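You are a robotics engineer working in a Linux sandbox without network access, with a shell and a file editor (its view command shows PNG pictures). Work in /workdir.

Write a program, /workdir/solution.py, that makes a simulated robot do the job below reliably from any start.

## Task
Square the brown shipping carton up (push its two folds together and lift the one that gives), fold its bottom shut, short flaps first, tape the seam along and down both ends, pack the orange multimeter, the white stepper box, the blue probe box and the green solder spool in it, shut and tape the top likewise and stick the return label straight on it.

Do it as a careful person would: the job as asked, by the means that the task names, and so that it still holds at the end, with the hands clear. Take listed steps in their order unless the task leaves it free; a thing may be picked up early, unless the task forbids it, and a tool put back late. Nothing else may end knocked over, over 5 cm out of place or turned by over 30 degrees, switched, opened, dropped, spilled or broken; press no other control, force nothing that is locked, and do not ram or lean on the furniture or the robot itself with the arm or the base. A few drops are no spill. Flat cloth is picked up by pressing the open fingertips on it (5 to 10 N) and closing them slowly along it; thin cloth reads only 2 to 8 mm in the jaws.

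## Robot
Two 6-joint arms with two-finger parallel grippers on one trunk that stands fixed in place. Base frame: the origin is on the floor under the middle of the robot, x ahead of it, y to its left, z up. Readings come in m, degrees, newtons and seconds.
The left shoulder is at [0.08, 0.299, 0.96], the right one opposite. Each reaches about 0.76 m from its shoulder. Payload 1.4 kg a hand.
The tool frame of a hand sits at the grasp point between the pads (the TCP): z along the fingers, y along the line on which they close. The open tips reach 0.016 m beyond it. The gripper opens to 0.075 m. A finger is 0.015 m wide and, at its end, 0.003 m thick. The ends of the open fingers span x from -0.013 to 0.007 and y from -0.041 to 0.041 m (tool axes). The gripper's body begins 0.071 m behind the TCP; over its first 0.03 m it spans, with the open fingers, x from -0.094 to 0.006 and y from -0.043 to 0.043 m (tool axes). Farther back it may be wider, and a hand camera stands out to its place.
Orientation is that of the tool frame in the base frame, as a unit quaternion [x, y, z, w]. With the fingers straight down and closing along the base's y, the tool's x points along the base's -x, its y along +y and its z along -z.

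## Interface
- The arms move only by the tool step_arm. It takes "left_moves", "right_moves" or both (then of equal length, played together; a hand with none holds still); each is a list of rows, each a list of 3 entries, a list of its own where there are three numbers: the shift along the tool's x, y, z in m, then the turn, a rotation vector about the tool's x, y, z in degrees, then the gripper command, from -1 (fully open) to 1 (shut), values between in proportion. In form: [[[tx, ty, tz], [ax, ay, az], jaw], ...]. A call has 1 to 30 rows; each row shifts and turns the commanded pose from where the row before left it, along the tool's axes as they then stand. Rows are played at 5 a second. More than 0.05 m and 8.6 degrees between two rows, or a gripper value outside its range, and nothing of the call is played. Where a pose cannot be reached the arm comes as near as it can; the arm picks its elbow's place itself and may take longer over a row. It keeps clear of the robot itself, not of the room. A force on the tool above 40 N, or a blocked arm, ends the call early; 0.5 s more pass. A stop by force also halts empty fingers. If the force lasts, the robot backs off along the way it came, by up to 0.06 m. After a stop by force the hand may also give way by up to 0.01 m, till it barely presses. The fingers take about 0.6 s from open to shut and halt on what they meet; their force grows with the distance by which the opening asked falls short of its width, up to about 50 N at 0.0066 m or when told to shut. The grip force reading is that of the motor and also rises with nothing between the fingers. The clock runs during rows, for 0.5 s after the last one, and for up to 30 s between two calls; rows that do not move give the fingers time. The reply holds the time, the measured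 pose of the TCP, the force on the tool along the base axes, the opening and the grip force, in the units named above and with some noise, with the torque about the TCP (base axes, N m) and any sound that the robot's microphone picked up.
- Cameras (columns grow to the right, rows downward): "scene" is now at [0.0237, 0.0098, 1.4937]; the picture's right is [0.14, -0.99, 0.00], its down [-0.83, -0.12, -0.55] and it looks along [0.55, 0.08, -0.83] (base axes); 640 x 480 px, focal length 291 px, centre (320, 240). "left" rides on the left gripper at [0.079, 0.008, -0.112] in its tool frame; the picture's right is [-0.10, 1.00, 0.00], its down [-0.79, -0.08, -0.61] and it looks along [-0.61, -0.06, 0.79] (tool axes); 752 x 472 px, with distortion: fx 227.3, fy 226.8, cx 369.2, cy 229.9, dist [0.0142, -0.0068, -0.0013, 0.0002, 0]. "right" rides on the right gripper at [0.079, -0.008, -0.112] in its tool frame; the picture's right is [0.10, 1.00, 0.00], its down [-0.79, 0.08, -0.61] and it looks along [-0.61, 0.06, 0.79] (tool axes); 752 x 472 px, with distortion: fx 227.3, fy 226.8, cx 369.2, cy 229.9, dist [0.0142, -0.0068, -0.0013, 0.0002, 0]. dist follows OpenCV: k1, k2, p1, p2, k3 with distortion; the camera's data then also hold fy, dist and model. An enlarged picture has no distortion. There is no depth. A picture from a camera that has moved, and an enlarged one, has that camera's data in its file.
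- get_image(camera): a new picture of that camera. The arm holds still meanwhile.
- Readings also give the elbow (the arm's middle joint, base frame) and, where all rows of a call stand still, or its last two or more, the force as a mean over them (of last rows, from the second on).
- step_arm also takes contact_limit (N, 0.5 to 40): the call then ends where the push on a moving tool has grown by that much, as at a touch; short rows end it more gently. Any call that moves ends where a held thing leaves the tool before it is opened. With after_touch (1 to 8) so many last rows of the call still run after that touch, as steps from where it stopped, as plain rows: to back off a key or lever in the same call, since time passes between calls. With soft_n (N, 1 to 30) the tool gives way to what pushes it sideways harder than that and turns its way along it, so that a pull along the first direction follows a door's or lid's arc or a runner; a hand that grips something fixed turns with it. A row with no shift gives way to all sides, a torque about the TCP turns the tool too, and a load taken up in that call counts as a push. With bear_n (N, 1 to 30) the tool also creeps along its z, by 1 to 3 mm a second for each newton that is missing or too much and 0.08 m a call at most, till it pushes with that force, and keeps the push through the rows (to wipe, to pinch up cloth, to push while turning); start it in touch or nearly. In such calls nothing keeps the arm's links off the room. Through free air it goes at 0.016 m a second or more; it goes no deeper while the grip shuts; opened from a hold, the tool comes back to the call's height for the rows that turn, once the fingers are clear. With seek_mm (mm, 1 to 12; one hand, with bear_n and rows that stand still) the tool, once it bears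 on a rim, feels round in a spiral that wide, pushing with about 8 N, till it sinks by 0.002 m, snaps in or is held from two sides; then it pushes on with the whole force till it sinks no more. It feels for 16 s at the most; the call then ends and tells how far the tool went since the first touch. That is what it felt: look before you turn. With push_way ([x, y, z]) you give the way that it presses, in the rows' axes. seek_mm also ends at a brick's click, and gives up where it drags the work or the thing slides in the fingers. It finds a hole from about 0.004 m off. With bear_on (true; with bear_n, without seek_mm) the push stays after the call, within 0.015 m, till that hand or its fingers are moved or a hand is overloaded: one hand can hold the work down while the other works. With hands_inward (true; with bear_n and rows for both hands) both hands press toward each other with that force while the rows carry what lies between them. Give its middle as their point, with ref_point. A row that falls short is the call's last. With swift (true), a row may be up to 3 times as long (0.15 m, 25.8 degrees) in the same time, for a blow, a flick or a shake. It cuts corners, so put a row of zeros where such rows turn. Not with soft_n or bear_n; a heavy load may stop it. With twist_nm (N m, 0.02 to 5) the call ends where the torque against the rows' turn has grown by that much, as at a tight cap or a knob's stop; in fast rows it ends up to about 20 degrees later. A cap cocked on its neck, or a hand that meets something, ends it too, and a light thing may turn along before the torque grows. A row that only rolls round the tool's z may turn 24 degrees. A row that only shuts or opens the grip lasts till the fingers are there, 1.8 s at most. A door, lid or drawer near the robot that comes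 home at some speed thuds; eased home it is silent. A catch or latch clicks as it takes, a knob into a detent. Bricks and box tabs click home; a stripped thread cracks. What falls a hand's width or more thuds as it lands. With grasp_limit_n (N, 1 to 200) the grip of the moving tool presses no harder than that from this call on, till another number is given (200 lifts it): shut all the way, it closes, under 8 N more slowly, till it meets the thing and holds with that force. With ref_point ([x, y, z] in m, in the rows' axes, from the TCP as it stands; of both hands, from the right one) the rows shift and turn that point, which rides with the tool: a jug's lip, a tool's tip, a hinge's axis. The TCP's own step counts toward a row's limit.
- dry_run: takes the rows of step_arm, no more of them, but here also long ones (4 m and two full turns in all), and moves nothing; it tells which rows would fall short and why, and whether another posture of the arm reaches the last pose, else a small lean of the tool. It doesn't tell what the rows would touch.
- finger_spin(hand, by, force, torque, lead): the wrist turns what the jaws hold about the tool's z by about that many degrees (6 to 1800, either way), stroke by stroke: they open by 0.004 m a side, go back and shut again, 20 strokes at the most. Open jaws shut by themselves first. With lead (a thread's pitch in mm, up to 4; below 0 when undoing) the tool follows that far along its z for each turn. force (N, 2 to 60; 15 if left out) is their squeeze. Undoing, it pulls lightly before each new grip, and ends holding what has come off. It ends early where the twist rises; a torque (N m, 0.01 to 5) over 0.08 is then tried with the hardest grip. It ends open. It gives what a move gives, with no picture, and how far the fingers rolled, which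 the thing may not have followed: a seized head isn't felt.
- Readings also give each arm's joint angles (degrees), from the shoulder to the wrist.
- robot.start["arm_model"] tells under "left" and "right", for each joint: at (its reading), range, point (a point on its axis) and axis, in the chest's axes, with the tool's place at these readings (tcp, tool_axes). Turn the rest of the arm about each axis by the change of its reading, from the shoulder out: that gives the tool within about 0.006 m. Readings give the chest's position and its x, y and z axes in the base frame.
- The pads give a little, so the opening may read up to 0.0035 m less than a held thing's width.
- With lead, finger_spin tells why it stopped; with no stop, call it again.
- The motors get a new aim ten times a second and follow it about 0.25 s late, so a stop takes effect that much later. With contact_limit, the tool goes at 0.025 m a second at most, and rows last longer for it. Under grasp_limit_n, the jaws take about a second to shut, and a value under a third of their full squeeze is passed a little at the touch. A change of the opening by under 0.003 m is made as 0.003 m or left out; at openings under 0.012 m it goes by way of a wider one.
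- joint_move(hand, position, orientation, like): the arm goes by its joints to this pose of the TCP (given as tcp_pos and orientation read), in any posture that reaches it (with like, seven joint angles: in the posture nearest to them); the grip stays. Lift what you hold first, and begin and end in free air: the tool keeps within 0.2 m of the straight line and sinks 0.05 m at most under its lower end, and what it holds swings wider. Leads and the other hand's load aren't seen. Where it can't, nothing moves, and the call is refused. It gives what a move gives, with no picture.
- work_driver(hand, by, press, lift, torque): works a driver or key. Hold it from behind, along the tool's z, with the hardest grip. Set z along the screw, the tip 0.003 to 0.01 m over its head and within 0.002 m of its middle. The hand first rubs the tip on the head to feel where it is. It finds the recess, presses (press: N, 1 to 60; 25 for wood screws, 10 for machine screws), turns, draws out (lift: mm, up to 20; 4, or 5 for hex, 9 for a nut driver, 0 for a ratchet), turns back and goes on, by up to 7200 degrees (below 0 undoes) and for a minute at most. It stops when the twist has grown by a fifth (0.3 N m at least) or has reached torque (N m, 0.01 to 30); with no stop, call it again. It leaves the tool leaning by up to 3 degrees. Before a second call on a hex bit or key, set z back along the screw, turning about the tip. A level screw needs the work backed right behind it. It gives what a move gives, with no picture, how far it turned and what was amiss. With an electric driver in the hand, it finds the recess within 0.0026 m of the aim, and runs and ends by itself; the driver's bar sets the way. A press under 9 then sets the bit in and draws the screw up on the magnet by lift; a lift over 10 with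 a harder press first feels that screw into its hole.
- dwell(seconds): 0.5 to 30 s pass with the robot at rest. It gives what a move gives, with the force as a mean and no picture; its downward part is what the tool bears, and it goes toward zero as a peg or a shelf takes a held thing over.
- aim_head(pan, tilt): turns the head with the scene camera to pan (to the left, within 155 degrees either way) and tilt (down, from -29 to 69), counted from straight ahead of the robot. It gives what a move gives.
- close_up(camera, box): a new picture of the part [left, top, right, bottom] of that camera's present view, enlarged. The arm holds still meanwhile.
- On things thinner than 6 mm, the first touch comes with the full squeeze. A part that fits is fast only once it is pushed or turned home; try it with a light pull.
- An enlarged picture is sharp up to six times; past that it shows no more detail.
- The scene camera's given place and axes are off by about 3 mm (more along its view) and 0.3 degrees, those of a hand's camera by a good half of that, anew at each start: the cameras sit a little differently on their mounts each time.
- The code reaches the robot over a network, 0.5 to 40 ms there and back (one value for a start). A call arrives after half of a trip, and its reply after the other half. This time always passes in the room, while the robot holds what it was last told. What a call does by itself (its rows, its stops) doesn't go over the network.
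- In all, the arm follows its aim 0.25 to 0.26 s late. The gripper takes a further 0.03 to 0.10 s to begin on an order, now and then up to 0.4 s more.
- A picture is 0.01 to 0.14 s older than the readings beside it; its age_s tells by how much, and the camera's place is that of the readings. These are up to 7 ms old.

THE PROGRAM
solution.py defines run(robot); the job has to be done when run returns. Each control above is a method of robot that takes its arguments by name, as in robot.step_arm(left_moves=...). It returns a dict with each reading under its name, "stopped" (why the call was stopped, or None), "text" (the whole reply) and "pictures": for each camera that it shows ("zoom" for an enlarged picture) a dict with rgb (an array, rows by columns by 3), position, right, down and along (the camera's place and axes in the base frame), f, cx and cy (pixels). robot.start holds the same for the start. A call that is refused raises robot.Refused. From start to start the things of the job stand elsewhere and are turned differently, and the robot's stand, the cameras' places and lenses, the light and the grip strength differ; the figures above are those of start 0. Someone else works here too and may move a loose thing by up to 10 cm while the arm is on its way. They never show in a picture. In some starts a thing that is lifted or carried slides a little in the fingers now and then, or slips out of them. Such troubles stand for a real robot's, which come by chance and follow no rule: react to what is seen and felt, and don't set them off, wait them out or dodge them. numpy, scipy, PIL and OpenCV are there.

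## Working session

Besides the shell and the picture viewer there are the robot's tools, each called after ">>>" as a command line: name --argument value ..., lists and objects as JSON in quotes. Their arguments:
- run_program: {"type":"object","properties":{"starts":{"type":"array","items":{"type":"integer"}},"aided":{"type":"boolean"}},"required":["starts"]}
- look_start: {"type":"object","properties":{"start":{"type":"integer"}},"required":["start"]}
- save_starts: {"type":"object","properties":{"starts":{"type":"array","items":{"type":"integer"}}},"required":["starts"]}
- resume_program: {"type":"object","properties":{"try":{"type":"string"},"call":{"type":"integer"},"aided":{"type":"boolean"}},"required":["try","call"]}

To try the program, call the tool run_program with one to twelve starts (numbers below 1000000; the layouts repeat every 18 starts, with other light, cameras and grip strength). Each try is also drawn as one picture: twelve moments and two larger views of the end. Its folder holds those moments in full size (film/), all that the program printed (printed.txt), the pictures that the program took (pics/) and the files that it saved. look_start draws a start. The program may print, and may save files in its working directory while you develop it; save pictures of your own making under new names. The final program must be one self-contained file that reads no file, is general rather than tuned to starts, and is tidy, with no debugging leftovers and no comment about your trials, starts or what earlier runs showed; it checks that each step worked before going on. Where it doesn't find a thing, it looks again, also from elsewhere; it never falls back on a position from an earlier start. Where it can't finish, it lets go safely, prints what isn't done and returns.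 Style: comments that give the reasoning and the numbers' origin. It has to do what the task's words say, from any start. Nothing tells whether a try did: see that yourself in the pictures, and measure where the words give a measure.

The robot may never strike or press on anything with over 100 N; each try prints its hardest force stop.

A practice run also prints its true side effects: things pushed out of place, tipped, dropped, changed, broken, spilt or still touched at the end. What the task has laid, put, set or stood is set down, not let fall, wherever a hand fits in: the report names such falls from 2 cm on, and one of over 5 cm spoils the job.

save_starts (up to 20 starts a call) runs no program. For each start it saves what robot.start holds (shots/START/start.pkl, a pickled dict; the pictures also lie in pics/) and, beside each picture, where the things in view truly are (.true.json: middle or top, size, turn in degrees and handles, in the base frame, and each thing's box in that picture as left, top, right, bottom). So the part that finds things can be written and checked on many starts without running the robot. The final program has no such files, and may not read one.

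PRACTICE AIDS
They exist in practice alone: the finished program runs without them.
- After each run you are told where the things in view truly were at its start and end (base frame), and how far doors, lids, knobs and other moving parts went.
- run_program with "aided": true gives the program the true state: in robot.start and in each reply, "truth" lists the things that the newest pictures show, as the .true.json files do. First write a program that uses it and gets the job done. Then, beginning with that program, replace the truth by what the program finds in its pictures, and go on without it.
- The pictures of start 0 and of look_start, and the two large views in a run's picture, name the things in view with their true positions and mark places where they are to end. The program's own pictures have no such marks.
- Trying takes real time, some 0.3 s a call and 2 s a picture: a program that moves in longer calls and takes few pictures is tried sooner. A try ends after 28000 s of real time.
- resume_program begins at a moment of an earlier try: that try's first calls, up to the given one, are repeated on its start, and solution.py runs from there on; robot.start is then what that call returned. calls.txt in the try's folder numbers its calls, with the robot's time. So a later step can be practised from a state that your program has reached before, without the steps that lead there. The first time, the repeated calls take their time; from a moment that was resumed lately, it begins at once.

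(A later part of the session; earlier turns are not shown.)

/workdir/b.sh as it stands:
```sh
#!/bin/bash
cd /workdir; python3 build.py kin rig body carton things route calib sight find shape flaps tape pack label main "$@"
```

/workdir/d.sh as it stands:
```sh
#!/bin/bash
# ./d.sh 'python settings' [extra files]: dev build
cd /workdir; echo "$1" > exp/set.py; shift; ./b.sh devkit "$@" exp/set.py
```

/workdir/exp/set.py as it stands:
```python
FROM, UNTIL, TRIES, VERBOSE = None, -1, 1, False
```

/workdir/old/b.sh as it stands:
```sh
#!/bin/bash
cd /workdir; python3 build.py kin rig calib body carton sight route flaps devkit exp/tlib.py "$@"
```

```bash
cd /workdir && cat src/label.py src/things.py src/body.py
```

```text
from pack import *

# The fingertips take 13 mm of the label's free end; on the carton its middle lies this far to the far side of the seam.
LABEL_TIP, LABEL_OFFSET = 0.044, 0.032
# A level hand is beyond the wrist's range, and its lower finger would lie on the carton.
LABEL_PITCH = 22


def flat_hand(frame, back, up, pitch, side):
    """Jaws one above the other, pointing along the frame's x and pitched down, their tips back from its origin."""
    R = frame[:3, :3] @ rot(LEFT, pitch) @ axes(AHEAD, side * LEFT)
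    return pose(apply(frame, (-back, 0, up)) - R @ vec(-0.0015, 0, 0.016), R)


def label_spot(box):
    return box.T @ pose((LABEL_OFFSET, 0, CARD / 2), rot(UP, -90))


@dataclass
class HeldLabel:
    """The label as it hangs from the fingertips: shifted and turned between them, and drooping mostly near them."""
    tips: np.ndarray
    x: float = 0.0
    y: float = 0.0
    yaw: float = 0.0
    droop: float = 15.0
    colour = "white"

    @property
    def askew(self):
        return pose((self.x, self.y, 0), rot(UP, self.yaw))

    def marks(self):
        pinched, step = LABEL_LENGTH / 2 - LABEL_TIP, (LABEL_LENGTH / 2 + LABEL_TIP) / 6
        T = self.tips @ pose(R=rot(LEFT, LABEL_PITCH)) @ self.askew
        marks = [(patch(T @ pose(-pinched / 2 * AHEAD), 0, pinched, LABEL_WIDTH), 1)]
        for share in -np.diff(np.linspace(1, 0, 7) ** 3):
            T = T @ pose(R=rot(LEFT, share * self.droop)) @ pose(step * AHEAD)
            marks.append((patch(T @ pose(-step / 2 * AHEAD), 0, step, LABEL_WIDTH), 1))
        return marks


class StuckLabel(Feeder):
    height = WALL + CARD


def take_label(rig):
    """Pinch the end that juts out of the feeder and peel the label off upwards."""
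    def path(feeder, pitch, side):
        # The jaws' middle plane passes through the peel bar, about which the free end bends.
        slope = np.tan(np.radians(pitch))
        stations = [(LABEL_TIP + 0.03, 0.047 * slope), (LABEL_TIP, 0.017 * slope), (0.054, 0.02), (0.07, 0.045), (0.075, 0.09)]
        return [flat_hand(feeder.T, back, up, pitch, side) for back, up in stations]

    def before(feeder):
        ways = [(0.5 * (pitch - LABEL_PITCH) + side, "left", path(feeder, pitch, side), (pitch, side)) for pitch, side in product(range(LABEL_PITCH, 44, 3), (-1, 1))]
        chosen.append(best_way(rig, ways, 0.03, skip=("feeder",), enough=(8, 0.012)))
        need(chosen[-1], "the label cannot be reached")
        return shifted(path(feeder, *chosen[-1])[0], 0.02 * UP)

    chosen = []
    find(rig, "feeder")
    poses = path(come_over(rig, "left", "feeder", before, 0.03), *chosen[-1])
    rig.reach({"left": poses[0]}, speed=0.015)
    rig.reach({"left": poses[1]}, speed=0.008)
    rig.shut("left")
    rig.move({"left": poses[2:]}, speed=0.006)
    rig.label_side = chosen[-1][1]
    hanging = Block("label", pose((0.004, 0, -0.03), rot(LEFT, 35)), (0.1, LABEL_WIDTH, 0.01))
    rig.arm["left"].hold("label", [hanging], flat_hand(np.eye(4), LABEL_TIP, 0, LABEL_PITCH, rig.label_side))


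def see_held_label(rig):
    """Where the label's middle is from where a true grasp would have it."""
    label = HeldLabel(rig.at("left") @ inv(flat_hand(np.eye(4), 0, 0, LABEL_PITCH, rig.label_side)))
    cam = look_at(rig, label.tips[:3, 3], 0.2)
    known = in_view(rig, cam, loads=False) & ~painted(cam, [(rig.world["leaflet"].blocks()[0], 1)])
    label, agrees = refine(cam, tint(rig, cam, "white", 0.0006), known, label, dict(x=0.001, y=0.001, yaw=1.0, droop=2.0), 30)
    if agrees > 0.8:
        return pose(-LABEL_TIP * AHEAD) @ label.askew @ pose(LABEL_TIP * AHEAD)
    if see_again(rig, "feeder"):
        rig.arm["left"].empty()
        raise Failed("the label has stayed on the feeder")
    return np.eye(4)


def on_label(label, style, along, z):
    """The right hand with its fingertips on both sides of the label's middle line."""
    lean, side, roll = style
    return leaning(label @ pose(R=rot(UP, 90)), apply(label, (along, 0, z)), lean, side, roll)


def dabbing_style(rig, label, stations):
    ways = [(0.1 * abs(style[0] + 25) + 0.2 * abs(style[1]), "right", [on_label(label, style, along, z) for along in stations for z in (0, 0.04)], style)
            for style in product((-25, -15, -35), (-10, -20, 0, -30), (180, 0))]
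    style = best_way(rig, ways, 0.05, skip=("carton",))
    need(style, "the right hand cannot press the label")
    rig.arm["right"].push_at = TIP
    return style


def dab(rig, finger):
    """Press with 6 N at finger(0), coming straight down."""
    rig.move({"right": finger(0.012)}, speed=0.015)
    rig.reach({"right": finger(0.005)}, within=0.003)
    rig.move({"right": [finger(0)] * 4}, speed=0.005, push={"right": -6 * UP})


def lay_label(rig):
    """Lower the label until its drooping end sticks, roll the rest down, hold it and draw the finger out."""
    def holding(back, up):
        return flat_hand(aim, back, up, LABEL_PITCH, rig.label_side)

    if rig.arm["left"].held != "label":
        bring_back(rig, 0.05)
        take_label(rig)
    see_carton(rig)
    box = hover(rig, lambda box: {"left": (flat_hand(label_spot(box), 0.027, 0.085, LABEL_PITCH, rig.label_side), 0.0)})
    rig.settle("left")
    # The label may sit askew in the jaws: the hand is put off by as much the other way.
    aim = label_spot(box) @ inv(see_held_label(rig))
    style = dabbing_style(rig, label_spot(box), (0.02,))
    # The droop shortens the label by 17 mm, which the hand gives back as it comes down.
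    rig.reach({"left": [holding(0.027, 0.085), holding(0.027, 0.068)]}, speed=0.008)
    rig.reach({"left": [holding(0.027, 0.055), holding(0.034, 0.04), holding(0.04, 0.025), holding(LABEL_TIP, 0.007)]}, speed=0.005)
    rig.arm["left"].empty()
    travel(rig, "right", on_label(label_spot(box), style, 0.02, 0.04), jaw_for(0.05))
    dab(rig, partial(on_label, label_spot(box), style, 0.02))
    rig.open("left", 0.006)
    rig.move({"left": [holding(0.06, 0.011), holding(0.08, 0.02)]}, speed=0.004)
    rig.move({"left": holding(0.1, 0.08)})
    park(rig, "left")
    lift_off(rig, "right", 0.06 * UP)
    park(rig, "right")


def see_stuck_label(rig):
    """The label's frame on the carton, and the degrees by which it is off the seam."""
    box = see_carton(rig)
    guess = StuckLabel(*label_spot(box)[:2, 3], box.yaw - 90)
    label, agrees = spot(rig, look_at(rig, guess.T[:3, 3], 0.15), "carton", guess, 0.03, near(guess), 20)
    need(agrees > GOOD_MATCH, "the label is not to be seen on the carton")
    return label.T, label.yaw - guess.yaw


def press_label(rig):
    label, _ = see_stuck_label(rig)
    stations = (0.049, 0.035, 0.02, 0.005, -0.01, -0.024, -0.037, -0.05)
    style = dabbing_style(rig, label, stations)
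    travel(rig, "right", on_label(label, style, stations[0], 0.04), jaw_for(0.05))
    for along in stations:
        dab(rig, partial(on_label, label, style, along))
        lift_off(rig, "right", 0.012 * UP)
    rig.move({"right": shifted(rig.goal("right"), 0.05 * UP)})
    park(rig, "right")
    print("the label is %.1f degrees off the seam" % abs(see_stuck_label(rig)[1]))
from carton import *

# Sizes in m, measured on the things: the first is the one that the jaws span.
ITEMS = {"multimeter": (0.056, 0.11, 0.031), "stepper box": (0.052, 0.052, 0.038), "probe box": (0.04, 0.07, 0.024), "spool": (0.052, 0.052, 0.028)}
LABEL_LENGTH, LABEL_WIDTH, FEEDER_HEIGHT = 0.114, 0.076, 0.075
# The tape gun's frame is in the middle of its handle: x towards the roller, z along the roller's axis.
HANDLE_WIDTH, ROLLER, ROLLER_RADIUS = 0.022, vec(0.229, -0.033, 0), 0.012
ROLL, ROLL_RADIUS = vec(0.123, 0.027, 0), 0.054


def patch(T, height, length, width, rounding=0.0):
    return Block("patch", T @ pose(height * UP), (length, width, 0), rounding)


class Fixed:
    def __init__(self, *blocks):
        self.parts = list(blocks)

    def blocks(self):
        return self.parts


@dataclass
class Loose:
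    """A thing that lies on the table. Its marks, painted in their order, show where it has its colour (1) or not (0)."""
    x: float
    y: float
    yaw: float
    height = 0.0

    @property
    def T(self):
        return pose((self.x, self.y, TABLE + self.height), rot(UP, self.yaw))


@dataclass
class Item(Loose):
    name: str = ""
    size: tuple = ()

    def blocks(self):
        return [Block(self.name, self.T @ pose(self.size[2] / 2 * UP), self.size, self.size[0] / 2 * (self.name == "spool"))]

    @property
    def colour(self):
        return {"multimeter": "orange", "stepper box": "white", "probe box": "blue", "spool": "green"}[self.name]

    @property
    def turns(self):
        """It looks the same when turned by this much."""
        return {"multimeter": 180, "stepper box": 90, "probe box": 180, "spool": 0}[self.name]

    def marks(self):
        T, (length, width, height) = self.T, self.size
        if self.name == "multimeter":
            return [(Block("case", T @ pose(0.0135 * UP), (length, width, 0.023), 0.005), 1), (patch(T, 0.027, 0.047, 0.101), 0)]
        if self.name == "probe box":
            return [(self.blocks()[0], 1), (patch(T, height, 0.034, 0.042), 0)]
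        if self.name == "spool":
            return [(patch(T, 0.002, length, width, length / 2), 1), (Block("wire", T @ pose(height / 2 * UP), (0.045, 0.045, 0.024), 0.0225), 0),
                    (patch(T, height, length, width, length / 2), 1), (patch(T, height, 0.034, 0.034, 0.017), 0)]
        return [(patch(T, height, length, width), 1)]


class Feeder(Loose):
    """Its frame is in the middle of the label, with x away from the end that juts out."""
    height, colour, turns = FEEDER_HEIGHT, "white", 180

    def marks(self):
        return [(patch(self.T, 0, LABEL_LENGTH, LABEL_WIDTH), 1)]

    def blocks(self):
        # The label comes off on whatever brushes it, so it counts as a centimetre larger all round.
        return [Block("label", self.T, vec(LABEL_LENGTH, LABEL_WIDTH, 0) + 0.02),
                Block("feeder", self.T @ pose((0.026, 0, -FEEDER_HEIGHT / 2)), (0.118, 0.12, FEEDER_HEIGHT), 0.006)]


def gun_blocks(T):
    return [Block("roll", T @ pose(ROLL), (2 * ROLL_RADIUS, 2 * ROLL_RADIUS, 0.054), ROLL_RADIUS),
            Block("handle", T, (0.125, HANDLE_WIDTH, 0.028)), Block("head", T @ pose((0.21, -0.02, 0)), (0.07, 0.05, 0.056))]


def gun_marks(T):
    roll, handle, _ = gun_blocks(T)
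    return [(handle, 1), (roll, 0), (patch(roll.T, 0.025, 0.073, 0.073, 0.0365), 1)]


class Gun(Loose):
    """It lies on the flat of its roll."""
    height, colour, turns = 0.031, "blue", 360

    def marks(self):
        return gun_marks(self.T)

    def blocks(self):
        return gun_blocks(self.T)


class Leaflet(Loose):
    """A board that leans back by 28 degrees; its frame is in the middle of its foot."""
    colour, turns = "foot", 360

    def blocks(self):
        return [Block("leaflet", self.T @ pose(R=rot(LEFT, 28)) @ pose((0.002, 0, 0.15)), (0.004, 0.42, 0.3)), Block("prop", self.T @ pose((0.1, 0, 0.01)), (0.19, 0.42, 0.02))]

    def marks(self):
        return [(patch(self.T, 0, 0.012, 0.42), 1)]


def apart(thing, blocks):
    """The gap between a thing and the nearest of the blocks, from the corners of either."""
    def corners(blocks):
        return np.pad(np.vstack([block.corners for block in blocks]), ((0, 0), (0, 1)))

    own = thing.blocks()
    return min(clearance(corners(own), blocks), clearance(corners(blocks), own))


def on_top(world, *skip):
    """The blocks of all that stands on the table."""
    return [block for name, thing in world.items() if name not in ("table", "trunk") + skip for block in thing.blocks()]
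from rig import *

# One finger's outline in the tool frame, measured in side views of the hand: x, z and the thickness there.
FINGER = np.array([(0.005, 0.016, 0.003), (-0.008, 0.016, 0.003), (-0.03, -0.008, 0.008), (-0.06, -0.04, 0.018), (-0.095, -0.056, 0.022),
                   (-0.095, -0.071, 0.022), (0.005, -0.071, 0.022), (0.005, -0.053, 0.022), (0.005, -0.005, 0.007), (0.005, 0.016, 0.003)])


def beads(points, radius, gap):
    """Balls (x, y, z, radius) strung along a line of points."""
    points = np.asarray(points, float)
    centres = np.vstack([np.linspace(a, b, 2 + int(np.linalg.norm(b - a) / gap)) for a, b in zip(points, points[1:])])
    return np.column_stack([centres, np.full(len(centres), radius)])


@cache
def hand_balls(hand, width):
    """The gripper as balls in the tool frame: fingers, plate, motor and camera."""
    parts = []
    for side in (1, -1):
        for out in (0, 1):
            parts.append(beads([(x, side * (width / 2 + out * thick), z) for x, z, thick in FINGER], 0.0, 0.012))
    parts.append(beads([(-0.087, -0.036, -0.079), (-0.002, -0.036, -0.079), (-0.002, 0.036, -0.079), (-0.087, 0.036, -0.079), (-0.087, -0.036, -0.079)], 0.008, 0.012))
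    parts.append(beads([(-0.044, 0, -0.1), (-0.044, 0, -0.175)], 0.033, 0.02))
    parts.append(beads([(-0.07, 0, -0.098), (-0.082, 0, -0.098)], 0.018, 0.02))
    parts.append(beads([(-0.01, 0, -0.124), (0.07, 0.008 * SIDE[hand], -0.124)], 0.005, 0.012))
    parts.append([(0.081, 0.008 * SIDE[hand], -0.121, 0.016)])
    return np.vstack(parts)


def moved_balls(T, balls):
    return np.column_stack([apply(T, balls[:, :3]), balls[:, 3]])


def arm_balls(hand, T, own):
    """The whole arm as balls in the base frame, with the tool, whose own balls are given, at T."""
    frames = links(hand, solve_joints(hand, T)[0])
    wrist_motor = apply(frames[3], [(WRIST_LINK, 0, 0.04), (WRIST_LINK, 0, 0.07)])
    elbow, wrist = frames[2][:3, 3], frames[3][:3, 3]
    return np.vstack([moved_balls(T, own), beads(wrist_motor, 0.031, 0.03), beads([apply(frames[2], (0.04, 0, FOREARM_RISE)), wrist], 0.04, 0.03),
                      beads([frames[1][:3, 3], elbow], 0.045, 0.04)])


class Block:
    """A box, its upright edges rounded if need be (as far as to a cylinder)."""

    def __init__(self, name, T, size, rounding=0.0):
        self.name, self.T, self.half, self.rounding = name, T, np.asarray(size, float) / 2, rounding
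        reach = np.abs(T[:3, :3]) @ self.half
        self.low, self.high = T[:3, 3] - reach, T[:3, 3] + reach

    @cached_property
    def corners(self):
        turn = np.radians(np.arange(0, 360, 15) + 7.5) if self.rounding else np.radians((45, 135, 225, 315))
        round_ = np.column_stack([np.cos(turn), np.sin(turn)])
        flat = np.sign(round_) * (self.half[:2] - self.rounding) + self.rounding * round_
        return apply(self.T, np.column_stack([np.tile(flat, (2, 1)), np.repeat((-self.half[2], self.half[2]), len(flat))]))

    def balls(self, T):
        """Its upright edges, as balls in the frame T."""
        return np.column_stack([apply(inv(T), self.corners), np.zeros(len(self.corners))])

    def distance(self, balls):
        d = np.abs(apply(inv(self.T), balls[:, :3])) - self.half
        flat = d[:, :2] + self.rounding
        d = np.column_stack([np.linalg.norm(np.maximum(flat, 0), axis=1) + np.minimum(flat.max(1), 0) - self.rounding, d[:, 2]])
        return np.linalg.norm(np.maximum(d, 0), axis=1) + np.minimum(d.max(1), 0) - balls[:, 3]


def clearance(balls, blocks, far=0.06):
    """The least gap between the balls and the blocks; gaps beyond far all count as that."""
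    low, high = (balls[:, :3] - balls[:, 3:]).min(0) - far, (balls[:, :3] + balls[:, 3:]).max(0) + far
    return min([far] + [block.distance(balls).min() for block in blocks if (block.high > low).all() and (block.low < high).all()])
```

```bash
cd /workdir && cat src/rig.py src/devkit.py
```

```text
from kin import *

HANDS = ("left", "right")
OPEN, SHUT = -1.0, 1.0
MAX_OPENING = 0.075
TABLE = 0.74

# Joint friction leaves each motor this many degrees short of its command; the gears' play loses a little more.
DEAD_BAND = vec(0.5, 1.5, 1.0, 1.35, 0.9, 0.8)
SAG = vec(0, -0.25, -0.2, 0, 0, 0)
STIFFNESS = np.radians(vec(80, 80, 80, 10, 10, 10))  # N m per degree
PLAY = vec(0.2, 0.07, 0.03, 0.05, 0.08, 0.06)
TIP = vec(0, 0, 0.016)
NO_PUSH = np.zeros(3)


def jaw_for(width):
    return float(np.clip(1 - 2 * width / MAX_OPENING, -1, 1))


class Failed(Exception):
    """A step that cannot be finished."""


def need(condition, otherwise):
    if not condition:
        raise Failed(otherwise)


class Camera:
    """A picture with its pinhole model (the lens distortion is taken out)."""

    def __init__(self, picture):
        self.rgb = np.ascontiguousarray(picture["rgb"])
        self.K = np.array([[picture["f"], 0, picture["cx"] - 0.5], [0, picture.get("fy", picture["f"]), picture["cy"] - 0.5], [0, 0, 1.0]])
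        if picture.get("dist") is not None and np.any(picture["dist"]):
            self.rgb = cv2.undistort(self.rgb, self.K, np.asarray(picture["dist"], float))
        R = np.column_stack([picture["right"], picture["down"], picture["along"]])
        self.T = pose(picture["position"], Rotation.from_matrix(R).as_matrix())

    def project(self, points):
        c = apply(inv(self.T), points) @ self.K.T
        return c[..., :2] / np.maximum(c[..., 2:], 1e-6)

    def own_rays(self, pixels):
        pixels = np.asarray(pixels, float)
        rays = np.concatenate([pixels, np.ones(pixels.shape[:-1] + (1,))], -1) @ np.linalg.inv(self.K).T
        return rays / np.linalg.norm(rays, axis=-1, keepdims=True)

    def rays(self, pixels):
        return self.own_rays(pixels) @ self.T[:3, :3].T

    def on_plane(self, pixels, point, normal=UP):
        rays = self.rays(pixels)
        return self.T[:3, 3] + rays * (((np.asarray(point) - self.T[:3, 3]) @ normal) / (rays @ normal))[..., None]

    def at_height(self, pixels, z):
        return self.on_plane(pixels, (0, 0, z))


def small_pose(x):
    """A pose from a shift (m) and a rotation vector (degrees)."""
    return pose(x[:3], Rotation.from_rotvec(np.radians(x[3:6])).as_matrix())


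class Arm:
    """One arm: its errors (found by calibrate) and what it was last told."""

    def __init__(self, hand, aim):
        self.hand = hand
        self.zero, self.base, self.mount = np.zeros(6), np.zeros(3), np.eye(4)
        self.aim, self.goal, self.jaw = aim, aim, OPEN
        self.heading, self.trim = np.zeros(6), np.zeros(6)
        self.push, self.push_at, self.weight_at, self.bend = NO_PUSH, TIP, TIP, np.zeros(6)
        self.empty()

    def empty(self):
        self.held, self.grasp, self.load, self.weight = None, None, np.zeros((0, 4)), 0.0

    def hold(self, name, blocks, grasp):
        """Note a carried thing: its blocks, and the tool's pose, both in the thing's own frame."""
        self.held, self.grasp, self.load = name, grasp, np.vstack([block.balls(grasp) for block in blocks])

    def true_pose(self, q, heading):
        return pose(self.base) @ links(self.hand, q + self.zero - PLAY * heading)[-1]

    def joints_for(self, T):
        return solve_joints(self.hand, pose(-self.base) @ T)[0] - self.zero

    def margin(self, T):
        """Degrees that the tightest joint has to spare at this true pose."""
        q, spare = solve_joints(self.hand, pose(-self.base) @ T)
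        q = q - self.zero
        return min(spare + 6, np.min(q - JOINT_LOW), np.min(JOINT_HIGH - q))

    def eased(self, T):
        """The pose itself if it is in reach, or else pitched about the fingertips by as little as will do."""
        if self.margin(T) > 0:
            return T
        tip = apply(T, TIP)
        across = np.cross(UP, tip - vec(YAW_AXIS_X, SIDE[self.hand] * YAW_AXIS_Y, 0))
        pitched = (pose(tip, rot(across, angle)) @ pose(-tip) @ T for angle in sorted(range(-40, 41), key=abs))
        return next((P for P in pitched if self.margin(P) > 0), T)

    def command_for(self, T, push):
        """The pose to command so that the tool comes to rest at T: each joint is led by its dead band."""
        T = self.eased(T)
        q = self.joints_for(T)
        change = q - self.joints_for(self.goal)
        self.heading = np.clip(self.heading + change / 0.15, -1, 1)
        self.trim = self.trim * np.exp(-np.abs(change).max() / 30)
        self.goal, self.push = T, push
        torque = joint_torques(self.hand, q, self.push_at, self.push) + joint_torques(self.hand, q, self.weight_at, self.weight * UP)
        self.bend = torque / STIFFNESS
        q = q + (DEAD_BAND + PLAY) * self.heading + SAG + self.bend + self.trim
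        return links(self.hand, np.clip(q, JOINT_LOW + 0.5, JOINT_HIGH - 0.5))[-1]


class Rig:
    """The robot, moved and read in true base-frame poses."""

    def __init__(self, robot):
        self.robot, self.reply = robot, robot.start
        self.arm = {h: Arm(h, self.read(h)) for h in HANDS}
        self.head_mount, self.offset = np.eye(4), np.zeros(3)
        self.world, self.heard = {}, ""
        self.gun_home = self.carried = self.label_side = None

    def read(self, hand):
        return pose(self.reply[hand + "_tcp_pos"], Rotation.from_quat(self.reply[hand + "_orientation"]).as_matrix())

    def joints(self, hand):
        return np.array(self.reply[hand + "_joint angles"])[[0, 1, 3, 4, 5, 6]]

    def lag(self, hand):
        return solve_joints(hand, self.arm[hand].aim)[0] - self.joints(hand)

    def at(self, hand):
        """Where the tool truly is."""
        q = solve_joints(hand, self.read(hand))[0]
        return self.arm[hand].true_pose((q + self.joints(hand)) / 2, np.tanh(2 * self.lag(hand) / DEAD_BAND))

    def goal(self, hand):
        return self.arm[hand].goal

    def miss(self, hand):
        """How far the point that does the pushing is from where it should be."""
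        return apply(self.at(hand), self.arm[hand].push_at) - apply(self.goal(hand), self.arm[hand].push_at)

    def force(self, hand):
        return np.array(self.reply.get(hand + "_mean force", self.reply[hand + "_wrist_force"]))

    def width(self, hand):
        return self.reply[hand + "_width"]

    def sounds(self):
        """What was heard during the moves since this was last asked."""
        heard, self.heard = self.heard, ""
        return heard

    def is_free(self, hand):
        """It neither pinches nor presses anything."""
        arm = self.arm[hand]
        return not arm.push.any() and (arm.held or arm.jaw < SHUT or self.width(hand) < 0.001)

    def move(self, paths, jaws=None, speed=0.03, turn=6.0, push=None, may_stop=False):
        """Move each hand straight through its poses (equally many), speed metres and turn degrees a row at most,
        while the force that it exerts changes to push."""
        paths = {h: [p] if np.ndim(p) == 2 else list(p) for h, p in paths.items()}
        for h, jaw in (jaws or {}).items():
            self.arm[h].jaw = jaw
        fine, shares = self.subdivide({h: [self.goal(h)] + paths[h] for h in paths}, speed, turn)
        aims = {}
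        for h in paths:
            arm, count = self.arm[h], len(paths[h])
            wanted = np.asarray((push or {}).get(h, arm.push), float)
            pushes = np.linspace(arm.push, wanted, count + 1) if wanted.ndim == 1 else np.vstack([arm.push, wanted])
            pushes = np.column_stack([np.interp(shares, range(count + 1), part) for part in pushes.T])
            aims[h] = [arm.aim] + [arm.command_for(T, force) for T, force in zip(fine[h], pushes)]
        rows = self.subdivide(aims, 0.049, 8.4)[0]
        for first in range(0, len(next(iter(rows.values()))), 30):
            moves = {}
            for h in rows:
                arm = self.arm[h]
                moves[h + "_moves"] = []
                for T in rows[h][first:first + 30]:
                    step, arm.aim = inv(arm.aim) @ T, T
                    moves[h + "_moves"].append([step[:3, 3].tolist(), rotvec(step[:3, :3]).tolist(), arm.jaw])
            self.reply = self.robot.step_arm(**moves)
            self.heard += self.reply["text"].partition("heard:")[2].partition("\n")[0]
            if self.reply["stopped"]:
                for h in rows:
                    self.restart(h)
                need(may_stop, self.reply["stopped"])
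                return False
            for h in rows:
                if h + " hand out of reach" in self.reply["text"]:
                    self.go_to_aim(h)
        return True

    @staticmethod
    def subdivide(paths, speed, turn):
        fine, shares = {h: [] for h in paths}, []
        for k in range(1, len(next(iter(paths.values())))):
            gaps = [inv(path[k - 1]) @ path[k] for path in paths.values()]
            count = max(max(np.linalg.norm(g[:3, 3]) / speed, np.linalg.norm(rotvec(g[:3, :3])) / turn) for g in gaps)
            count = max(1, int(np.ceil(count - 1e-6)))
            for h, path in paths.items():
                fine[h] += [blend(path[k - 1], path[k], (i + 1) / count) for i in range(count)]
            shares += [k - 1 + (i + 1) / count for i in range(count)]
        return fine, shares

    def restart(self, hand):
        """After a stop the robot goes on from where the tool stands."""
        arm = self.arm[hand]
        arm.aim = self.read(hand)
        arm.goal, arm.heading, arm.trim, arm.push = self.at(hand), np.zeros(6), np.zeros(6), np.zeros(3)

    def reach(self, paths, jaws=None, within=0.0015, **options):
        """Move as above, ease to a halt, and trim the commands until the tools stand at their goals."""
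        paths = {h: [self.goal(h)] + ([p] if np.ndim(p) == 2 else list(p)) for h, p in paths.items()}
        length = max(max(np.linalg.norm(p[-1][:3, 3] - p[-2][:3, 3]) for p in paths.values()), 1e-6)
        ease = [1 - left / length for left in (0.025, 0.01, 0.003) if left < 0.8 * length] + [1, 1]
        self.move({h: p[1:-1] + [blend(p[-2], p[-1], s) for s in ease] for h, p in paths.items()}, jaws, **options)
        self.settle(*paths, within=within)

    def settle(self, *hands, within=0.0015, tries=3):
        for _ in range(tries):
            off = [h for h in hands if np.linalg.norm(self.at(h)[:3, 3] - self.goal(h)[:3, 3]) > within]
            if not off:
                break
            for h in off:
                arm = self.arm[h]
                miss = arm.joints_for(arm.goal) - arm.joints_for(self.at(h))
                # A joint that has to go on gets its miss added; one that has to turn back first crosses its dead band.
                lag, far = self.lag(h) - SAG - arm.bend, np.abs(miss) > 0.1
                onward = lag * np.sign(miss) > 0.6 * DEAD_BAND
                change = np.where(far, np.where(onward, miss, miss + 0.9 * DEAD_BAND * np.sign(miss) - lag), 0)
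                heading = np.where(far, np.sign(miss), arm.heading)
                arm.trim = np.clip(arm.trim + change - (DEAD_BAND + PLAY) * (heading - arm.heading), -3, 3)
                arm.heading = heading
            self.move({h: [self.goal(h)] * 3 for h in off})

    def swing(self, hand, T):
        """A long way through free air, by the joints."""
        arm = self.arm[hand]
        arm.trim = np.zeros(6)
        arm.aim = arm.command_for(T, np.zeros(3))
        self.go_to_aim(hand)

    def go_to_aim(self, hand):
        """Rows are relative, so one that falls short spoils all later ones until the pose is given outright."""
        aim = self.arm[hand].aim
        try:
            self.reply = self.robot.joint_move(hand=hand, position=aim[:3, 3].tolist(), orientation=Rotation.from_matrix(aim[:3, :3]).as_quat().tolist(),
                                               like=np.insert(solve_joints(hand, aim)[0], 2, 0.0).tolist())
            trouble = self.reply["stopped"]
        except self.robot.Refused as refusal:
            trouble = str(refusal)
        if trouble:
            self.restart(hand)
            raise Failed(trouble)

    def shift_frame(self, shift):
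        """Count all places from now on as this much farther along the base's axes."""
        self.offset = self.offset + shift
        for arm in self.arm.values():
            arm.base, arm.goal = arm.base + shift, pose(shift) @ arm.goal

    def press(self, pushes, rows=3, **options):
        """Stay in place and change the forces that the hands exert."""
        return self.move({h: [self.goal(h)] * rows for h in pushes}, push=pushes, **options)

    def shut(self, hand):
        """Shut the jaws (they take up to 1.1 s) and give the width of what they hold."""
        self.move({hand: [self.goal(hand)] * 6}, {hand: SHUT})
        return self.width(hand)

    def open(self, hand, width):
        """Open the jaws; the first call may end early as the held thing leaves them."""
        for may_stop in (True, False):
            if self.move({hand: [self.goal(hand)] * 3}, {hand: jaw_for(width)}, may_stop=may_stop):
                break
        self.arm[hand].empty()

    def look(self, name, box=None):
        """A picture, or an enlarged part of it, with the camera's true pose."""
        if box is None:
            cam = Camera(self.robot.get_image(camera=name)["pictures"][name])
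        else:
            cam = Camera(self.robot.close_up(camera=name, box=[int(round(v)) for v in box])["pictures"]["zoom"])
        if name == "scene":
            cam.T = pose(self.offset) @ cam.T @ self.head_mount
        else:
            cam.T = self.at(name) @ inv(self.read(name)) @ cam.T @ self.arm[name].mount
        return cam


def tool(tip, along, camera_side=(-1, 0, -1), lead=0.016):
    """The tool pose that puts the fingertips (lead beyond the TCP) at tip, pointing along."""
    R = axes(along, camera_side)
    return pose(np.asarray(tip, float) - lead * R[:, 2], R)
from main import *
import pickle, os, json, time, traceback
np.set_printoptions(precision=3, suppress=True, linewidth=170)
FROM, UNTIL, TRIES, SNAPS, VERBOSE = None, 99, 3, True, False
def log(*a):
    with open('log.txt', 'a') as f:
        f.write(' '.join(str(round(float(x), 4) if isinstance(x, (float, np.floating)) else x) for x in a) + '\n')
_print = print
def print(*a):
    _print(*a); log('  >>', *a)
class Counted:
    def __init__(self, robot, n=0, truth=None):
        self._r, self.n, self.start, self.Refused, self.truth = robot, n, robot.start, robot.Refused, truth or {}
        self._note(robot.start)
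    def _note(self, r):
        for t in r.get('truth', []) or []:
            old = self.truth.get(t['name'])
            self.truth[t['name']] = dict(t, n=self.n)
    def __getattr__(self, name):
        f = getattr(self._r, name)
        def call(**kw):
            self.n += 1
            r = f(**kw); self._note(r)
            if r.get('stopped'): log('  STOPPED call', self.n, where(), r['stopped'][:110])
            for line in r.get('text', '').split('\n'):
                if any(w in line.lower() for w in ('sound', 'short', 'heard', 'out of reach')) and name != 'dry_run' and (VERBOSE or line.strip(' ,').replace('rip', '').strip(' ,') != 'heard:'): log('  NOTE', self.n, where(), line[:60])
            return r
        return call
def where():
    skip = ('call', 'where', 'move', 'reach', 'settle', 'press', 'attempt', 'run', 'trial', '<lambda>', '<module>', 'wrapped', 'snap', 'log_step')
    return '/'.join([f'{x.name}:{x.lineno}' for x in traceback.extract_stack() if x.filename == where.__code__.co_filename and x.name not in skip][-2:])
class Pk(pickle.Pickler):
    def persistent_id(self, o): return o.__name__ if isinstance(o, type) and globals().get(o.__name__) is o and o.__module__ == Pk.__module__ else None
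class Unpk(pickle.Unpickler):
    def persistent_load(self, n): return globals()[n]
def checkpoint(name, rig):
    robot, rig.robot = rig.robot, None
    with open(f'ck_{name}.pkl', 'wb') as f: Pk(f).dump(dict(n=robot.n, truth=robot.truth, rig=rig))
    rig.robot = robot
def restore(robot, run, name):
    d = Unpk(open(f'/workdir/runs/{run}/ck_{name}.pkl', 'rb')).load()
    d['rig'].robot = Counted(robot, d['n'], d['truth'])
    d['rig'].__dict__.setdefault('heard', '')
    return d['rig']
def save(c, name):
    cv2.imwrite(f's_{name}.png', c.rgb[..., ::-1]); json.dump(dict(K=c.K.tolist(), T=c.T.tolist()), open(f's_{name}.json', 'w'))
    return c
def snap(rig, name, centre=None, half=0.2):
    if centre is None: centre = middle(rig.world['carton'])[:3, 3]
    return save(look_at(rig, np.asarray(centre, float), half), f'{rig.robot.n:04d}_{name}')
def hsnap(rig, name, hand):
    return save(rig.look(hand), f'{rig.robot.n:04d}_{name}')
def show(rig, label, hands=HANDS):
    log('   ', label, f'[{rig.robot.n}]', *[f"{h[0]}: p{rig.at(h)[:3,3]} miss{(rig.miss(h)*1000).round(1)} F{rig.force(h).round(0)} w{rig.width(h)}" for h in hands])
def true_carton(rig):
    o = ''
    for k, t in rig.robot.truth.items():
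        if t['n'] != rig.robot.n: continue
        if 'now' in t and 'carton' in k and (abs(t['now']) > 3 or 'wall' in k) and k.split()[3:] not in (['back', 'wall'], ['right', 'wall']):
            o += ''.join(w[0] for w in k.split()[3:]).upper().replace('F', 'f', 1 * ('front' in k))[:2] + f"={t['now']:.0f} "
        elif k == 'brown shipping carton': o = f"{t['centre']} y{t['yaw']:.0f} t{t['tilt']} " + o
    return o
def brief(b):
    if isinstance(b, Carton): return f"({b.x:.3f} {b.y:.3f} {b.yaw:.1f}) sk{b.skew:.1f}{' lying' * b.lying} f{b.far:.0f} n{b.near:.0f}"
    return f"({b.x:.3f} {b.y:.3f} {b.yaw:.1f})"
_see_carton = see_carton
def see_carton(rig, *a, **k):
    before = rig.world['carton']; b = _see_carton(rig, *a, **k)
    if VERBOSE or not same_place(before, b, 0.015): log('    see', rig.robot.n, where(), brief(before), '->', brief(b), '|', true_carton(rig))
    return b
_clear_hands = clear_hands
def clear_hands(rig):
    show(rig, 'at mishap'); snap(rig, 'mishap', half=0.26)
    for h in HANDS:
        if not np.allclose(rig.goal(h), parked(h), atol=0.01): hsnap(rig, 'mishap_' + h, h)
    log('    ', true_carton(rig))
    if TRIES == 1: raise Stop
    _clear_hands(rig)
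class Stop(Exception): pass
def after(rig, i): pass
def trial(robot):
    steps, first = job(), 0
    if FROM: rig, first = restore(robot, *FROM), int(FROM[1])
    else:
        rig = Rig(Counted(robot)); get_bearings(rig)
        log('found', {k: brief(v) for k, v in rig.world.items() if hasattr(v, 'x')}, 'edge', rig.table_edge)
    for i, (name, step) in list(enumerate(steps))[first:UNTIL + 1]:
        checkpoint(str(i), rig); log(f'== {i} {name} [call {rig.robot.n} t {rig.reply["t"]:.0f}]')
        attempt(rig, step, TRIES)
        if SNAPS and i: snap(rig, f'step{i}'); log('    ', brief(rig.world['carton']), '|', true_carton(rig))
        after(rig, i)
    checkpoint(str(i + 1), rig); log(f'== end [call {rig.robot.n} t {rig.reply["t"]:.0f}]')
def run(robot):
    try: trial(robot)
    except Stop: pass
    except Failed as e: log('FAILED:', e)
    except Exception: log(traceback.format_exc()[-1500:])
def trace(*names, rows=False):
    """log forces after each move made directly by these functions"""
    plain = Rig.move
    def wrapped(self, paths, *a, **k):
        ok = plain(self, paths, *a, **k)
        w = where()
        if any(n in w.split('/')[-1] for n in names) and not any(x.name == 'settle' for x in traceback.extract_stack()):
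            log('   ', w.split('/')[-1], f'[{self.robot.n}]', *[f"{h[0]}: tip{apply(self.at(h), self.arm[h].push_at)} miss{(self.miss(h)*1000).round(0)} F{self.force(h).round(0)}" for h in paths])
        return ok
    Rig.move = wrapped
def trace_local(*names):
    """like trace, in the carton's frame, with the force from the servo lag"""
    plain = Rig.move
    def wrapped(self, paths, *a, **k):
        ok = plain(self, paths, *a, **k)
        w = where()
        if any(n in w.split('/')[-1] for n in names) and not any(x.name == 'settle' for x in traceback.extract_stack()):
            C = self.world['carton'].T; R = C[:3, :3].T
            log('   ', w.split('/')[0][-4:], f'[{self.robot.n}]', *[f"{h[0]}: at{(1000*apply(inv(C) @ self.at(h), self.arm[h].push_at)).round(0)} miss{(R@self.miss(h)*1000).round(0)} F{(R@self.force(h)).round(0)}" for h in paths])
        return ok
    Rig.move = wrapped
def film(*names, half=0.22):
    """a picture after each move made directly by these functions"""
    plain = Rig.move
    def wrapped(self, paths, *a, **k):
        ok = plain(self, paths, *a, **k)
        w = where().split('/')[-1]
        if any(n in w for n in names) and not any(x.name == 'settle' for x in traceback.extract_stack()):
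            snap(self, w.replace(':', ''), half=half)
            log('   ', w, f'[{self.robot.n}]', true_carton(self), *[f"{h[0]}: tip{apply(self.at(h), self.arm[h].push_at)} miss{(self.miss(h)*1000).round(0)} F{self.force(h).round(0)}" for h in paths])
        return ok
    Rig.move = wrapped
def trace_lag(*names):
    plain = Rig.move
    def wrapped(self, paths, *a, **k):
        aims = {h: self.arm[h].aim for h in paths}
        try: return plain(self, paths, *a, **k)
        finally:
            w = where()
            if any(n in w for n in names):
                def d(h):
                    g = inv(self.read(h)) @ self.arm[h].aim
                    return f"{h[0]}: lag{self.lag(h).round(0)} {1000*np.linalg.norm(g[:3,3]):.0f}mm {np.linalg.norm(rotvec(g[:3,:3])):.0f}d"
                log('   ', w.split('/')[0][-4:], f'[{self.robot.n}]', *[d(h) for h in paths])
    Rig.move = wrapped

def in_hand(rig, hand, label):
    """log the true pose of the held thing in the tool frame, and keep pictures"""
    arm = rig.arm[hand]; T = rig.at(hand)
    snap(rig, 'held_' + label, T[:3, 3], 0.2 if label != 'gun' else 0.3)
    for k, t in rig.robot.truth.items():
        if t['n'] == rig.robot.n and arm.held in k and 'feeder' not in k:
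            log('   held', label, rig.robot.n, (1000 * apply(inv(T), t['centre'])).round(0), 'yaw', t['yaw'], 'tilt', t.get('tilt'), 'w', rig.width(hand))
    hsnap(rig, 'heldhand_' + label, hand)
    pickle.dump(dict(T=T, grasp=arm.grasp, w=rig.width(hand), grey=rig.grey, box=rig.world['carton'].__dict__), open(f's_{rig.robot.n:04d}_{label}.pkl', 'wb'))
def watch_held():
    global see_held_gun, see_held_label, still_held, set_down, see_again
    g, l, st, sd, sa = see_held_gun, see_held_label, still_held, set_down, see_again
    def see_held_gun(rig):
        try: g(rig)
        finally: log('   gun', rig.robot.n, (1000 * (apply(inv(rig.arm['right'].grasp), ROLLER) - apply(inv(WORK_GRASP), ROLLER))).round(0))
    def see_held_label(rig, *a):
        T = l(rig, *a); log('   label', rig.robot.n, (1000 * T[:2, 3]).round(0), rotvec(T[:3, :3])[2].round(1)); return T
    def set_down(rig, hand, item, *a):
        hsnap(rig, 'heldhand_' + item.name.split()[0], hand); return sd(rig, hand, item, *a)
    def see_again(rig, name, cam=None):
        before = rig.world[name]; ok = sa(rig, name, cam)
        if 'go_down_on' in where().split('/')[-1] and (not ok or not same_place(before, rig.world[name], 0.004)) or ok and np.hypot(before.x - rig.world[name].x, before.y - rig.world[name].y) > 0.015:
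            log('   again', name, rig.robot.n, where().split('/')[-1], brief(before), brief(rig.world[name]) if ok else 'unseen')
        return ok
def slides(*names):
    """true carton travel along its own axes after each move made by these functions"""
    plain = Rig.move; first = []
    def wrapped(self, paths, *a, **k):
        ok = plain(self, paths, *a, **k)
        w = where()
        if any(n in w.split('/')[-1] for n in names) and not any(x.name == 'settle' for x in traceback.extract_stack()):
            look_at(self, middle(self.world['carton'])[:3, 3], 0.3)
            t = self.robot.truth['brown shipping carton']; C = self.world['carton'].T; R = C[:3, :3].T
            first.append(np.array(t['centre']))
            log('   ', w.split('/')[0][-4:], 'box', (1000 * R @ (first[-1] - first[0]))[:2].round(0), t['yaw'], *[f"{h[0]}:{(1000*apply(inv(C) @ self.at(h), self.arm[h].push_at)).round(0)} m{(R@self.miss(h)*1000).round(0)} F{(R@self.force(h)).round(0)}" for h in paths], self.heard[-22:])
        return ok
    Rig.move = wrapped
```

```bash
cd /workdir && cat src/carton.py src/flaps.py; cat ll.sh; grep "== 1[678]" runs/121_start31/log.txt; grep "== [34]" runs/121_start35/log.txt;  grep "== 18" runs/121_start34/log.txt
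```

```text
from body import *

# The carton, measured to the middle of its card: half length, half width, wall height, flap length, card thickness.
HALF_L, HALF_W, WALL, FLAP, CARD = 0.1115, 0.0768, 0.091, 0.076, 0.0035
# The short flaps hinge one card lower than the long ones.
SHORT_DROP = 0.004
# Each wall and its flap are named by where they stand; this is the way out of the carton there.
OUT = {"far": AHEAD, "near": -AHEAD, "left": LEFT, "right": -LEFT}


@dataclass
class Carton:
    """The carton as a tube that may shear. Its frame T lies in the middle of the rim that is being worked on, with y
    along the seam and z out of that end: upwards, or towards the robot while it lies on its near wall."""
    x: float
    y: float
    yaw: float
    skew: float = 0.0  # degrees from square; below 0 the far wall stands to the right of the near one
    lying: bool = False
    under: float = 0.0  # the flaps of the other end; a flap is at 0 in line with its wall and at 90 when shut
    far: float = 0.0
    near: float = 0.0
    left: float = 0.0
    right: float = 0.0
    colour, turns = "card", 180

    @property
    def T(self):
        if self.lying:
            height = CARD / 2 + HALF_W * np.cos(np.radians(self.skew))
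            return pose((self.x, self.y, TABLE + height), rot(UP, self.yaw) @ rot(LEFT, -90)) @ pose(WALL / 2 * UP)
        return pose((self.x, self.y, TABLE + WALL + (CARD / 2 if self.under else FLAP)), rot(UP, self.yaw))

    def way(self, x=0.0, y=0.0, z=0.0):
        return self.T[:3, :3] @ vec(x, y, z)

    def flap(self, name, angle=0.0):
        """A frame in the middle of the hinge with z along the flap, in the carton's own axes where the flap is upright."""
        shear, out = rot(UP, self.skew), OUT[name]
        hinge = pose(HALF_W * shear @ out) if out[0] else pose(HALF_L * out - SHORT_DROP * UP, shear)
        return self.T @ hinge @ pose(R=rot(np.cross(out, UP), angle))

    def on_flap(self, name, angle, r, off=0.0, along=0.0):
        """The point r from the hinge, off the flap's middle plane outwards, and along the hinge from its middle."""
        return apply(self.flap(name, angle), r * UP + off * OUT[name] + along * np.abs(np.cross(UP, OUT[name])))

    def blocks(self):
        blocks = []
        for name, out in OUT.items():
            flat = vec(CARD, 2 * HALF_L, 0) if out[0] else vec(2 * HALF_W, CARD, 0)
            drop, slots = (0.0, -0.009 * LEFT) if out[0] else (SHORT_DROP, -0.009 * AHEAD)
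            lower_hinge = self.flap(name) @ pose((2 * drop - WALL) * UP, rot(np.cross(out, UP), 180 - self.under))
            blocks += [Block(name + " wall", self.flap(name) @ pose((drop - WALL / 2) * UP), flat + (WALL - 2 * drop) * UP),
                       Block(name + " flap", self.flap(name, getattr(self, name)) @ pose(FLAP / 2 * UP), flat + slots + FLAP * UP),
                       Block(name + " lower flap", lower_hinge @ pose(FLAP / 2 * UP), flat + slots + FLAP * UP)]
        return blocks

    def marks(self):
        return [(block, 1) for block in self.blocks()]


def leaning(frame, tip, toward_y, toward_x=0.0, roll=0.0, own=TIP):
    """A hand over tip (a base-frame point) with its jaws along the frame's x and its camera towards y, then rolled and leant."""
    R = frame[:3, :3] @ rot(LEFT, toward_x) @ rot(AHEAD, -toward_y) @ axes(-UP, LEFT) @ rot(UP, roll)
    return pose(np.asarray(tip, float) - R @ own, R)
from shape import *


def crease_force(name, angle):
    """What a fingertip 0.06 m from the hinge has to push with; a crease is stiffest just before it breaks."""
    if name in ("far", "near"):
        return np.interp(angle, (0, 15, 30, 60, 90), (0, 7, 8, 5, 4))
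    return 4.2 * min(1, angle / 12)


def push_flap(rig, hand, name, finger, angles, forces=None):
    """Take a flap through these angles with a fingertip, while the other hand pushes back as hard."""
    box, holder = rig.world["carton"], other(hand)
    forces = [crease_force(name, a) for a in angles] if forces is None else forces
    # The push stays flatter than the flap's normal, so that friction never drags the fingertip down to the hinge.
    slopes = np.interp(angles, (0, 30, 60, 90, 180), (-5, 8, 45, 90, 180))
    pushes = np.array([-force * box.flap(name, slope)[:3, :3] @ OUT[name] for slope, force in zip(slopes, forces)])
    bearing = rig.arm[holder].push * UP
    rig.move({hand: [finger(box, a) for a in angles], holder: [rig.goal(holder)] * len(angles)}, speed=0.008,
             push={hand: pushes, holder: bearing - pushes * (1, 1, 0)})


def come_to_flap(rig, hand, finger, angle, width):
    """Bring the fingertip to just outside a flap that stands at this angle."""
    box = hover(rig, lambda box: {hand: (shifted(finger(box, angle, 0.03), 0.04 * UP), width)})
    rig.reach({hand: finger(box, angle, 0.022)})
    rig.move({hand: finger(box, angle, 0.008)}, speed=0.008)


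def far_corner(box, angle=0.0):
    """The left hand on the left corner of the far flap, low enough to stay out of the right hand's way."""
    return leaning(box.flap("far", angle), box.on_flap("far", angle, 0.035, 0, 0.082), 62)


def crease_short(rig, hand):
    """Bend the short flap on this hand's side well into the carton; it springs back by half. A push from the side
    would shear the tube, so the fingers' slanted edges bear down on the flap's top edge and roll on it."""
    contact = vec(-0.021, 0, 0.002)

    def fingers(box, angle):
        lean = np.interp(angle, (20, 60, 90, 128), (62, 47, 27, 0))
        return leaning(box.T, box.on_flap(hand, angle, FLAP, CARD / 2), SIDE[hand] * lean, 0, 90 + 105 * SIDE[hand], contact)

    def bend(angles, down, inward):
        pushes = [box.way(0, -SIDE[hand] * side, -force) for force, side in zip(down, inward)]
        rig.move({hand: [fingers(box, angle) for angle in angles]}, speed=0.006, turn=4, push={hand: pushes})

    box = hover(rig, lambda box: {hand: (shifted(fingers(box, 0), 0.04 * UP), 0.0)})
    rig.arm[hand].push_at = contact
    rig.reach({hand: shifted(fingers(box, 0), 0.008 * UP)})
    bend((0, 0, 0, 7, 15, 22, 30), (2, 4, 6, 7, 7, 6.5, 6), (0.5, 1, 1.5, 2, 2, 2, 1.5))
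    bend((45, 60, 75, 90), (5, 4.5, 4, 4), (1, 0.7, 0.3, 0))
    # In the packed carton the fingertips would meet the things from 115 degrees on.
    deepest = 113 if box.under else 128
    bend((102, deepest, deepest), (4, 4, 4), (-0.3, -0.7, -0.7))
    bend((100, 80, 60), (1.5, 0, 0), (0, 0, 0))
    rig.move({hand: shifted(rig.goal(hand), box.way(0, 0.02 * SIDE[hand], 0.06))})
    note(rig, **{hand: deepest / 2})
    park(rig, hand)
    need(getattr(see_carton(rig, "skew", otherwise=box), hand) > 45, "the %s short flap has not stayed bent" % hand)


def shut_short_flaps(rig):
    """Crease both short flaps, press them down and trap them under the far long flap."""
    if see_carton(rig, "skew").far > 20:
        return
    for hand in HANDS:
        if getattr(rig.world["carton"], hand) < 45:
            crease_short(rig, hand)
    pinch(rig, "left", far_corner, (0, 0.05, 0.03))
    slide(rig, "left", work_place(rig, -0.015, -0.01, 10.0))

    def bridge(box, z):
        # The fingers' slanted edges, laid level, span the gap between the two flaps.
        return leaning(box.T, apply(box.T, (-0.027, 0.056, z)), -40, own=vec(-0.008, 0, 0.016))

    see_carton(rig, "skew")
    box = hover(rig, lambda box: {"right": (bridge(box, 0.11), 0.0)})
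    rig.arm["right"].push_at = vec(-0.05, 0, -0.02)
    rig.reach({"right": bridge(box, 0.05)})
    rig.move({"right": [bridge(box, -0.008)] * 3}, speed=0.008, push={"right": -6 * UP})
    need(rig.miss("right")[2] < 0.012, "the short flaps have not gone down")
    rig.press({"left": -5 * UP}, 2)
    rig.move({"left": [far_corner(box, a) for a in (8, 15, 22, 30, 30, 40, 50)]}, speed=0.008, turn=4)
    rig.move({"right": [bridge(box, 0.02), shifted(bridge(box, 0.13), box.way(-0.015))]}, speed=0.012, push={"right": NO_PUSH})
    note(rig, far=50.0, left=85.0, right=85.0)
    park(rig, "right")
    # From 72 degrees the far flap springs back to about 35, which still holds the short ones.
    rig.move({"left": [far_corner(box, a) for a in (58, 65, 72, 72)]}, speed=0.008, turn=4)
    rig.move({"left": [far_corner(box, a) for a in (60, 48, 36)]}, speed=0.01, push={"left": NO_PUSH})
    let_go(rig, "left", box.way(0, 0.05, 0.02), 0.02)
    note(rig, far=35.0)
    park(rig, "left")
    need(see_carton(rig, "far").far > 20, "the far flap has not stayed bent")


def shut_long_flaps(rig):
    """Turn the carton so that the seam suits the tape gun, and crease both long flaps flat."""
    if see_carton(rig, "far", "near").near > 25:
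        return
    pinch(rig, "right", lambda box: leaning(box.T, box.on_flap("near", 0, 0.035), -4, 0, 180), (0, 0, 0.06))
    box = slide(rig, "right", taping_place(rig))
    inner_tip = vec(0, -0.039, 0.016)

    def left_finger(box, angle, off=0.004):
        reach = np.interp(angle, (30, 60, 90), (0.064, 0.066, 0.062))
        return leaning(box.T, box.on_flap("far", angle, reach, off, 0.03), 45, np.interp(angle, (0, 90), (10, 25)), 0, inner_tip)

    def right_finger(box, angle, off=0.005):
        return leaning(box.T, box.on_flap("near", angle, np.interp(angle, (0, 45, 90), (0.058, 0.066, 0.058)), off), -12, -45, -90)

    # The near flap jams on the short ones unless the far flap holds them right down.
    come_to_flap(rig, "left", left_finger, min(box.far, 45) - 5, MAX_OPENING)
    rig.arm["left"].push_at = inner_tip
    push_flap(rig, "left", "far", left_finger, (45, 60, 75, 90, 90), (2, 5, 5.5, 6, 6))
    rig.press({"left": -10 * UP}, 2, jaws={"left": jaw_for(0.064)})
    need(abs(rig.miss("left")[2]) < 0.012, "the far flap has not gone down")
    note(rig, far=90.0, left=90.0, right=90.0)
    let_go(rig, "right", 0.07 * UP)
    come_to_flap(rig, "right", right_finger, 0, 0.0)
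    for angles in ((0, 7, 15), (22, 30), (45, 60), (75, 90, 90)):
        push_flap(rig, "right", "near", right_finger, angles)
    box = note(rig, far=50.0, near=42.0)
    rig.move({"right": [right_finger(box, a) for a in (70, 50, 40)] + [right_finger(box, 40, 0.04)]}, speed=0.01, push={"right": NO_PUSH})
    rig.move({"left": shifted(rig.goal("left"), box.way(0.02, 0, 0.08))}, speed=0.01, push={"left": NO_PUSH})
    park(rig, *HANDS)
    box = see_carton(rig, "far", "near")
    need(min(box.far, box.near) > 25, "a long flap has not stayed bent")
#!/bin/bash
# ./ll.sh N: compact logs of the last N runs (step lines folded)
for d in $(ls -d /workdir/runs/* | tail -${1:-1}); do echo "## $d"; python3 - $d/log.txt <<'P'
import sys,re
try: L=open(sys.argv[1]).read().split('\n')
except Exception as e: print(e); sys.exit()
out=[];head=None
for i,l in enumerate(L):
    l=re.sub(r'/see_carton:\d*','',l); l=re.sub(r'\. ',' ',l); l=re.sub(r' +',' ',l).replace('[ ','[').replace('.]',']')
    if l.startswith('found') or not l.strip(): continue
    if l.startswith('=='):
        m=re.match(r'== (\w+).*\[call (\d+) t (\d+)',l); head=f"={m[1]}@{m[2]}" if m else l
        if m and m[1]=='end': print(head,'t',m[3]); 
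        continue
    if re.match(r' \(0\.\d+ .*\|',l) and (i+1<len(L) and L[i+1].startswith('==')): continue
    if 'heard: snap' in l and 'roll' in l and '-v' not in sys.argv: l=' snap@'+l.split()[2]
    if head: print(head); head=None
    print(l[:170])
P
done
== 16 lay the label on [call 870 t 1672]
== 17 press it down [call 917 t 1758]
== 18 put the tape gun back [call 991 t 1844]
== 3 lay the tape gun ready [call 184 t 297]
== 18 put the tape gun back [call 979 t 1817]
```

```bash
cd /workdir && grep -n "def lift_off" -A12 src/shape.py && ./d.sh 'FROM, UNTIL, TRIES, VERBOSE = ("121_start31","17"), 17, 1, False; slides("dab","lift_off")'
```

```text
66:def lift_off(rig, hand, back):
67-    start = rig.goal(hand)
68-    rig.move({hand: [shifted(start, 0.003 * UP)] * 2}, push={hand: NO_PUSH})
69-    rig.move({hand: shifted(start, back)})
70-
71-
72-def slide(rig, hand, place):
73-    """Take the carton, held by a flap, across the table; 3 mm of lift keep its edges from catching."""
74-    box = rig.world["carton"]
75-    own = inv(box.T) @ rig.goal(hand)
76-    path = [between(box, place, share).T @ own for share in np.linspace(0, 1, 7)]
77-    rig.press({hand: NO_PUSH}, 2)
78-    rig.move({hand: [shifted(T, 0.003 * UP) for T in path] + path[-1:]}, speed=0.008, turn=3)
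```

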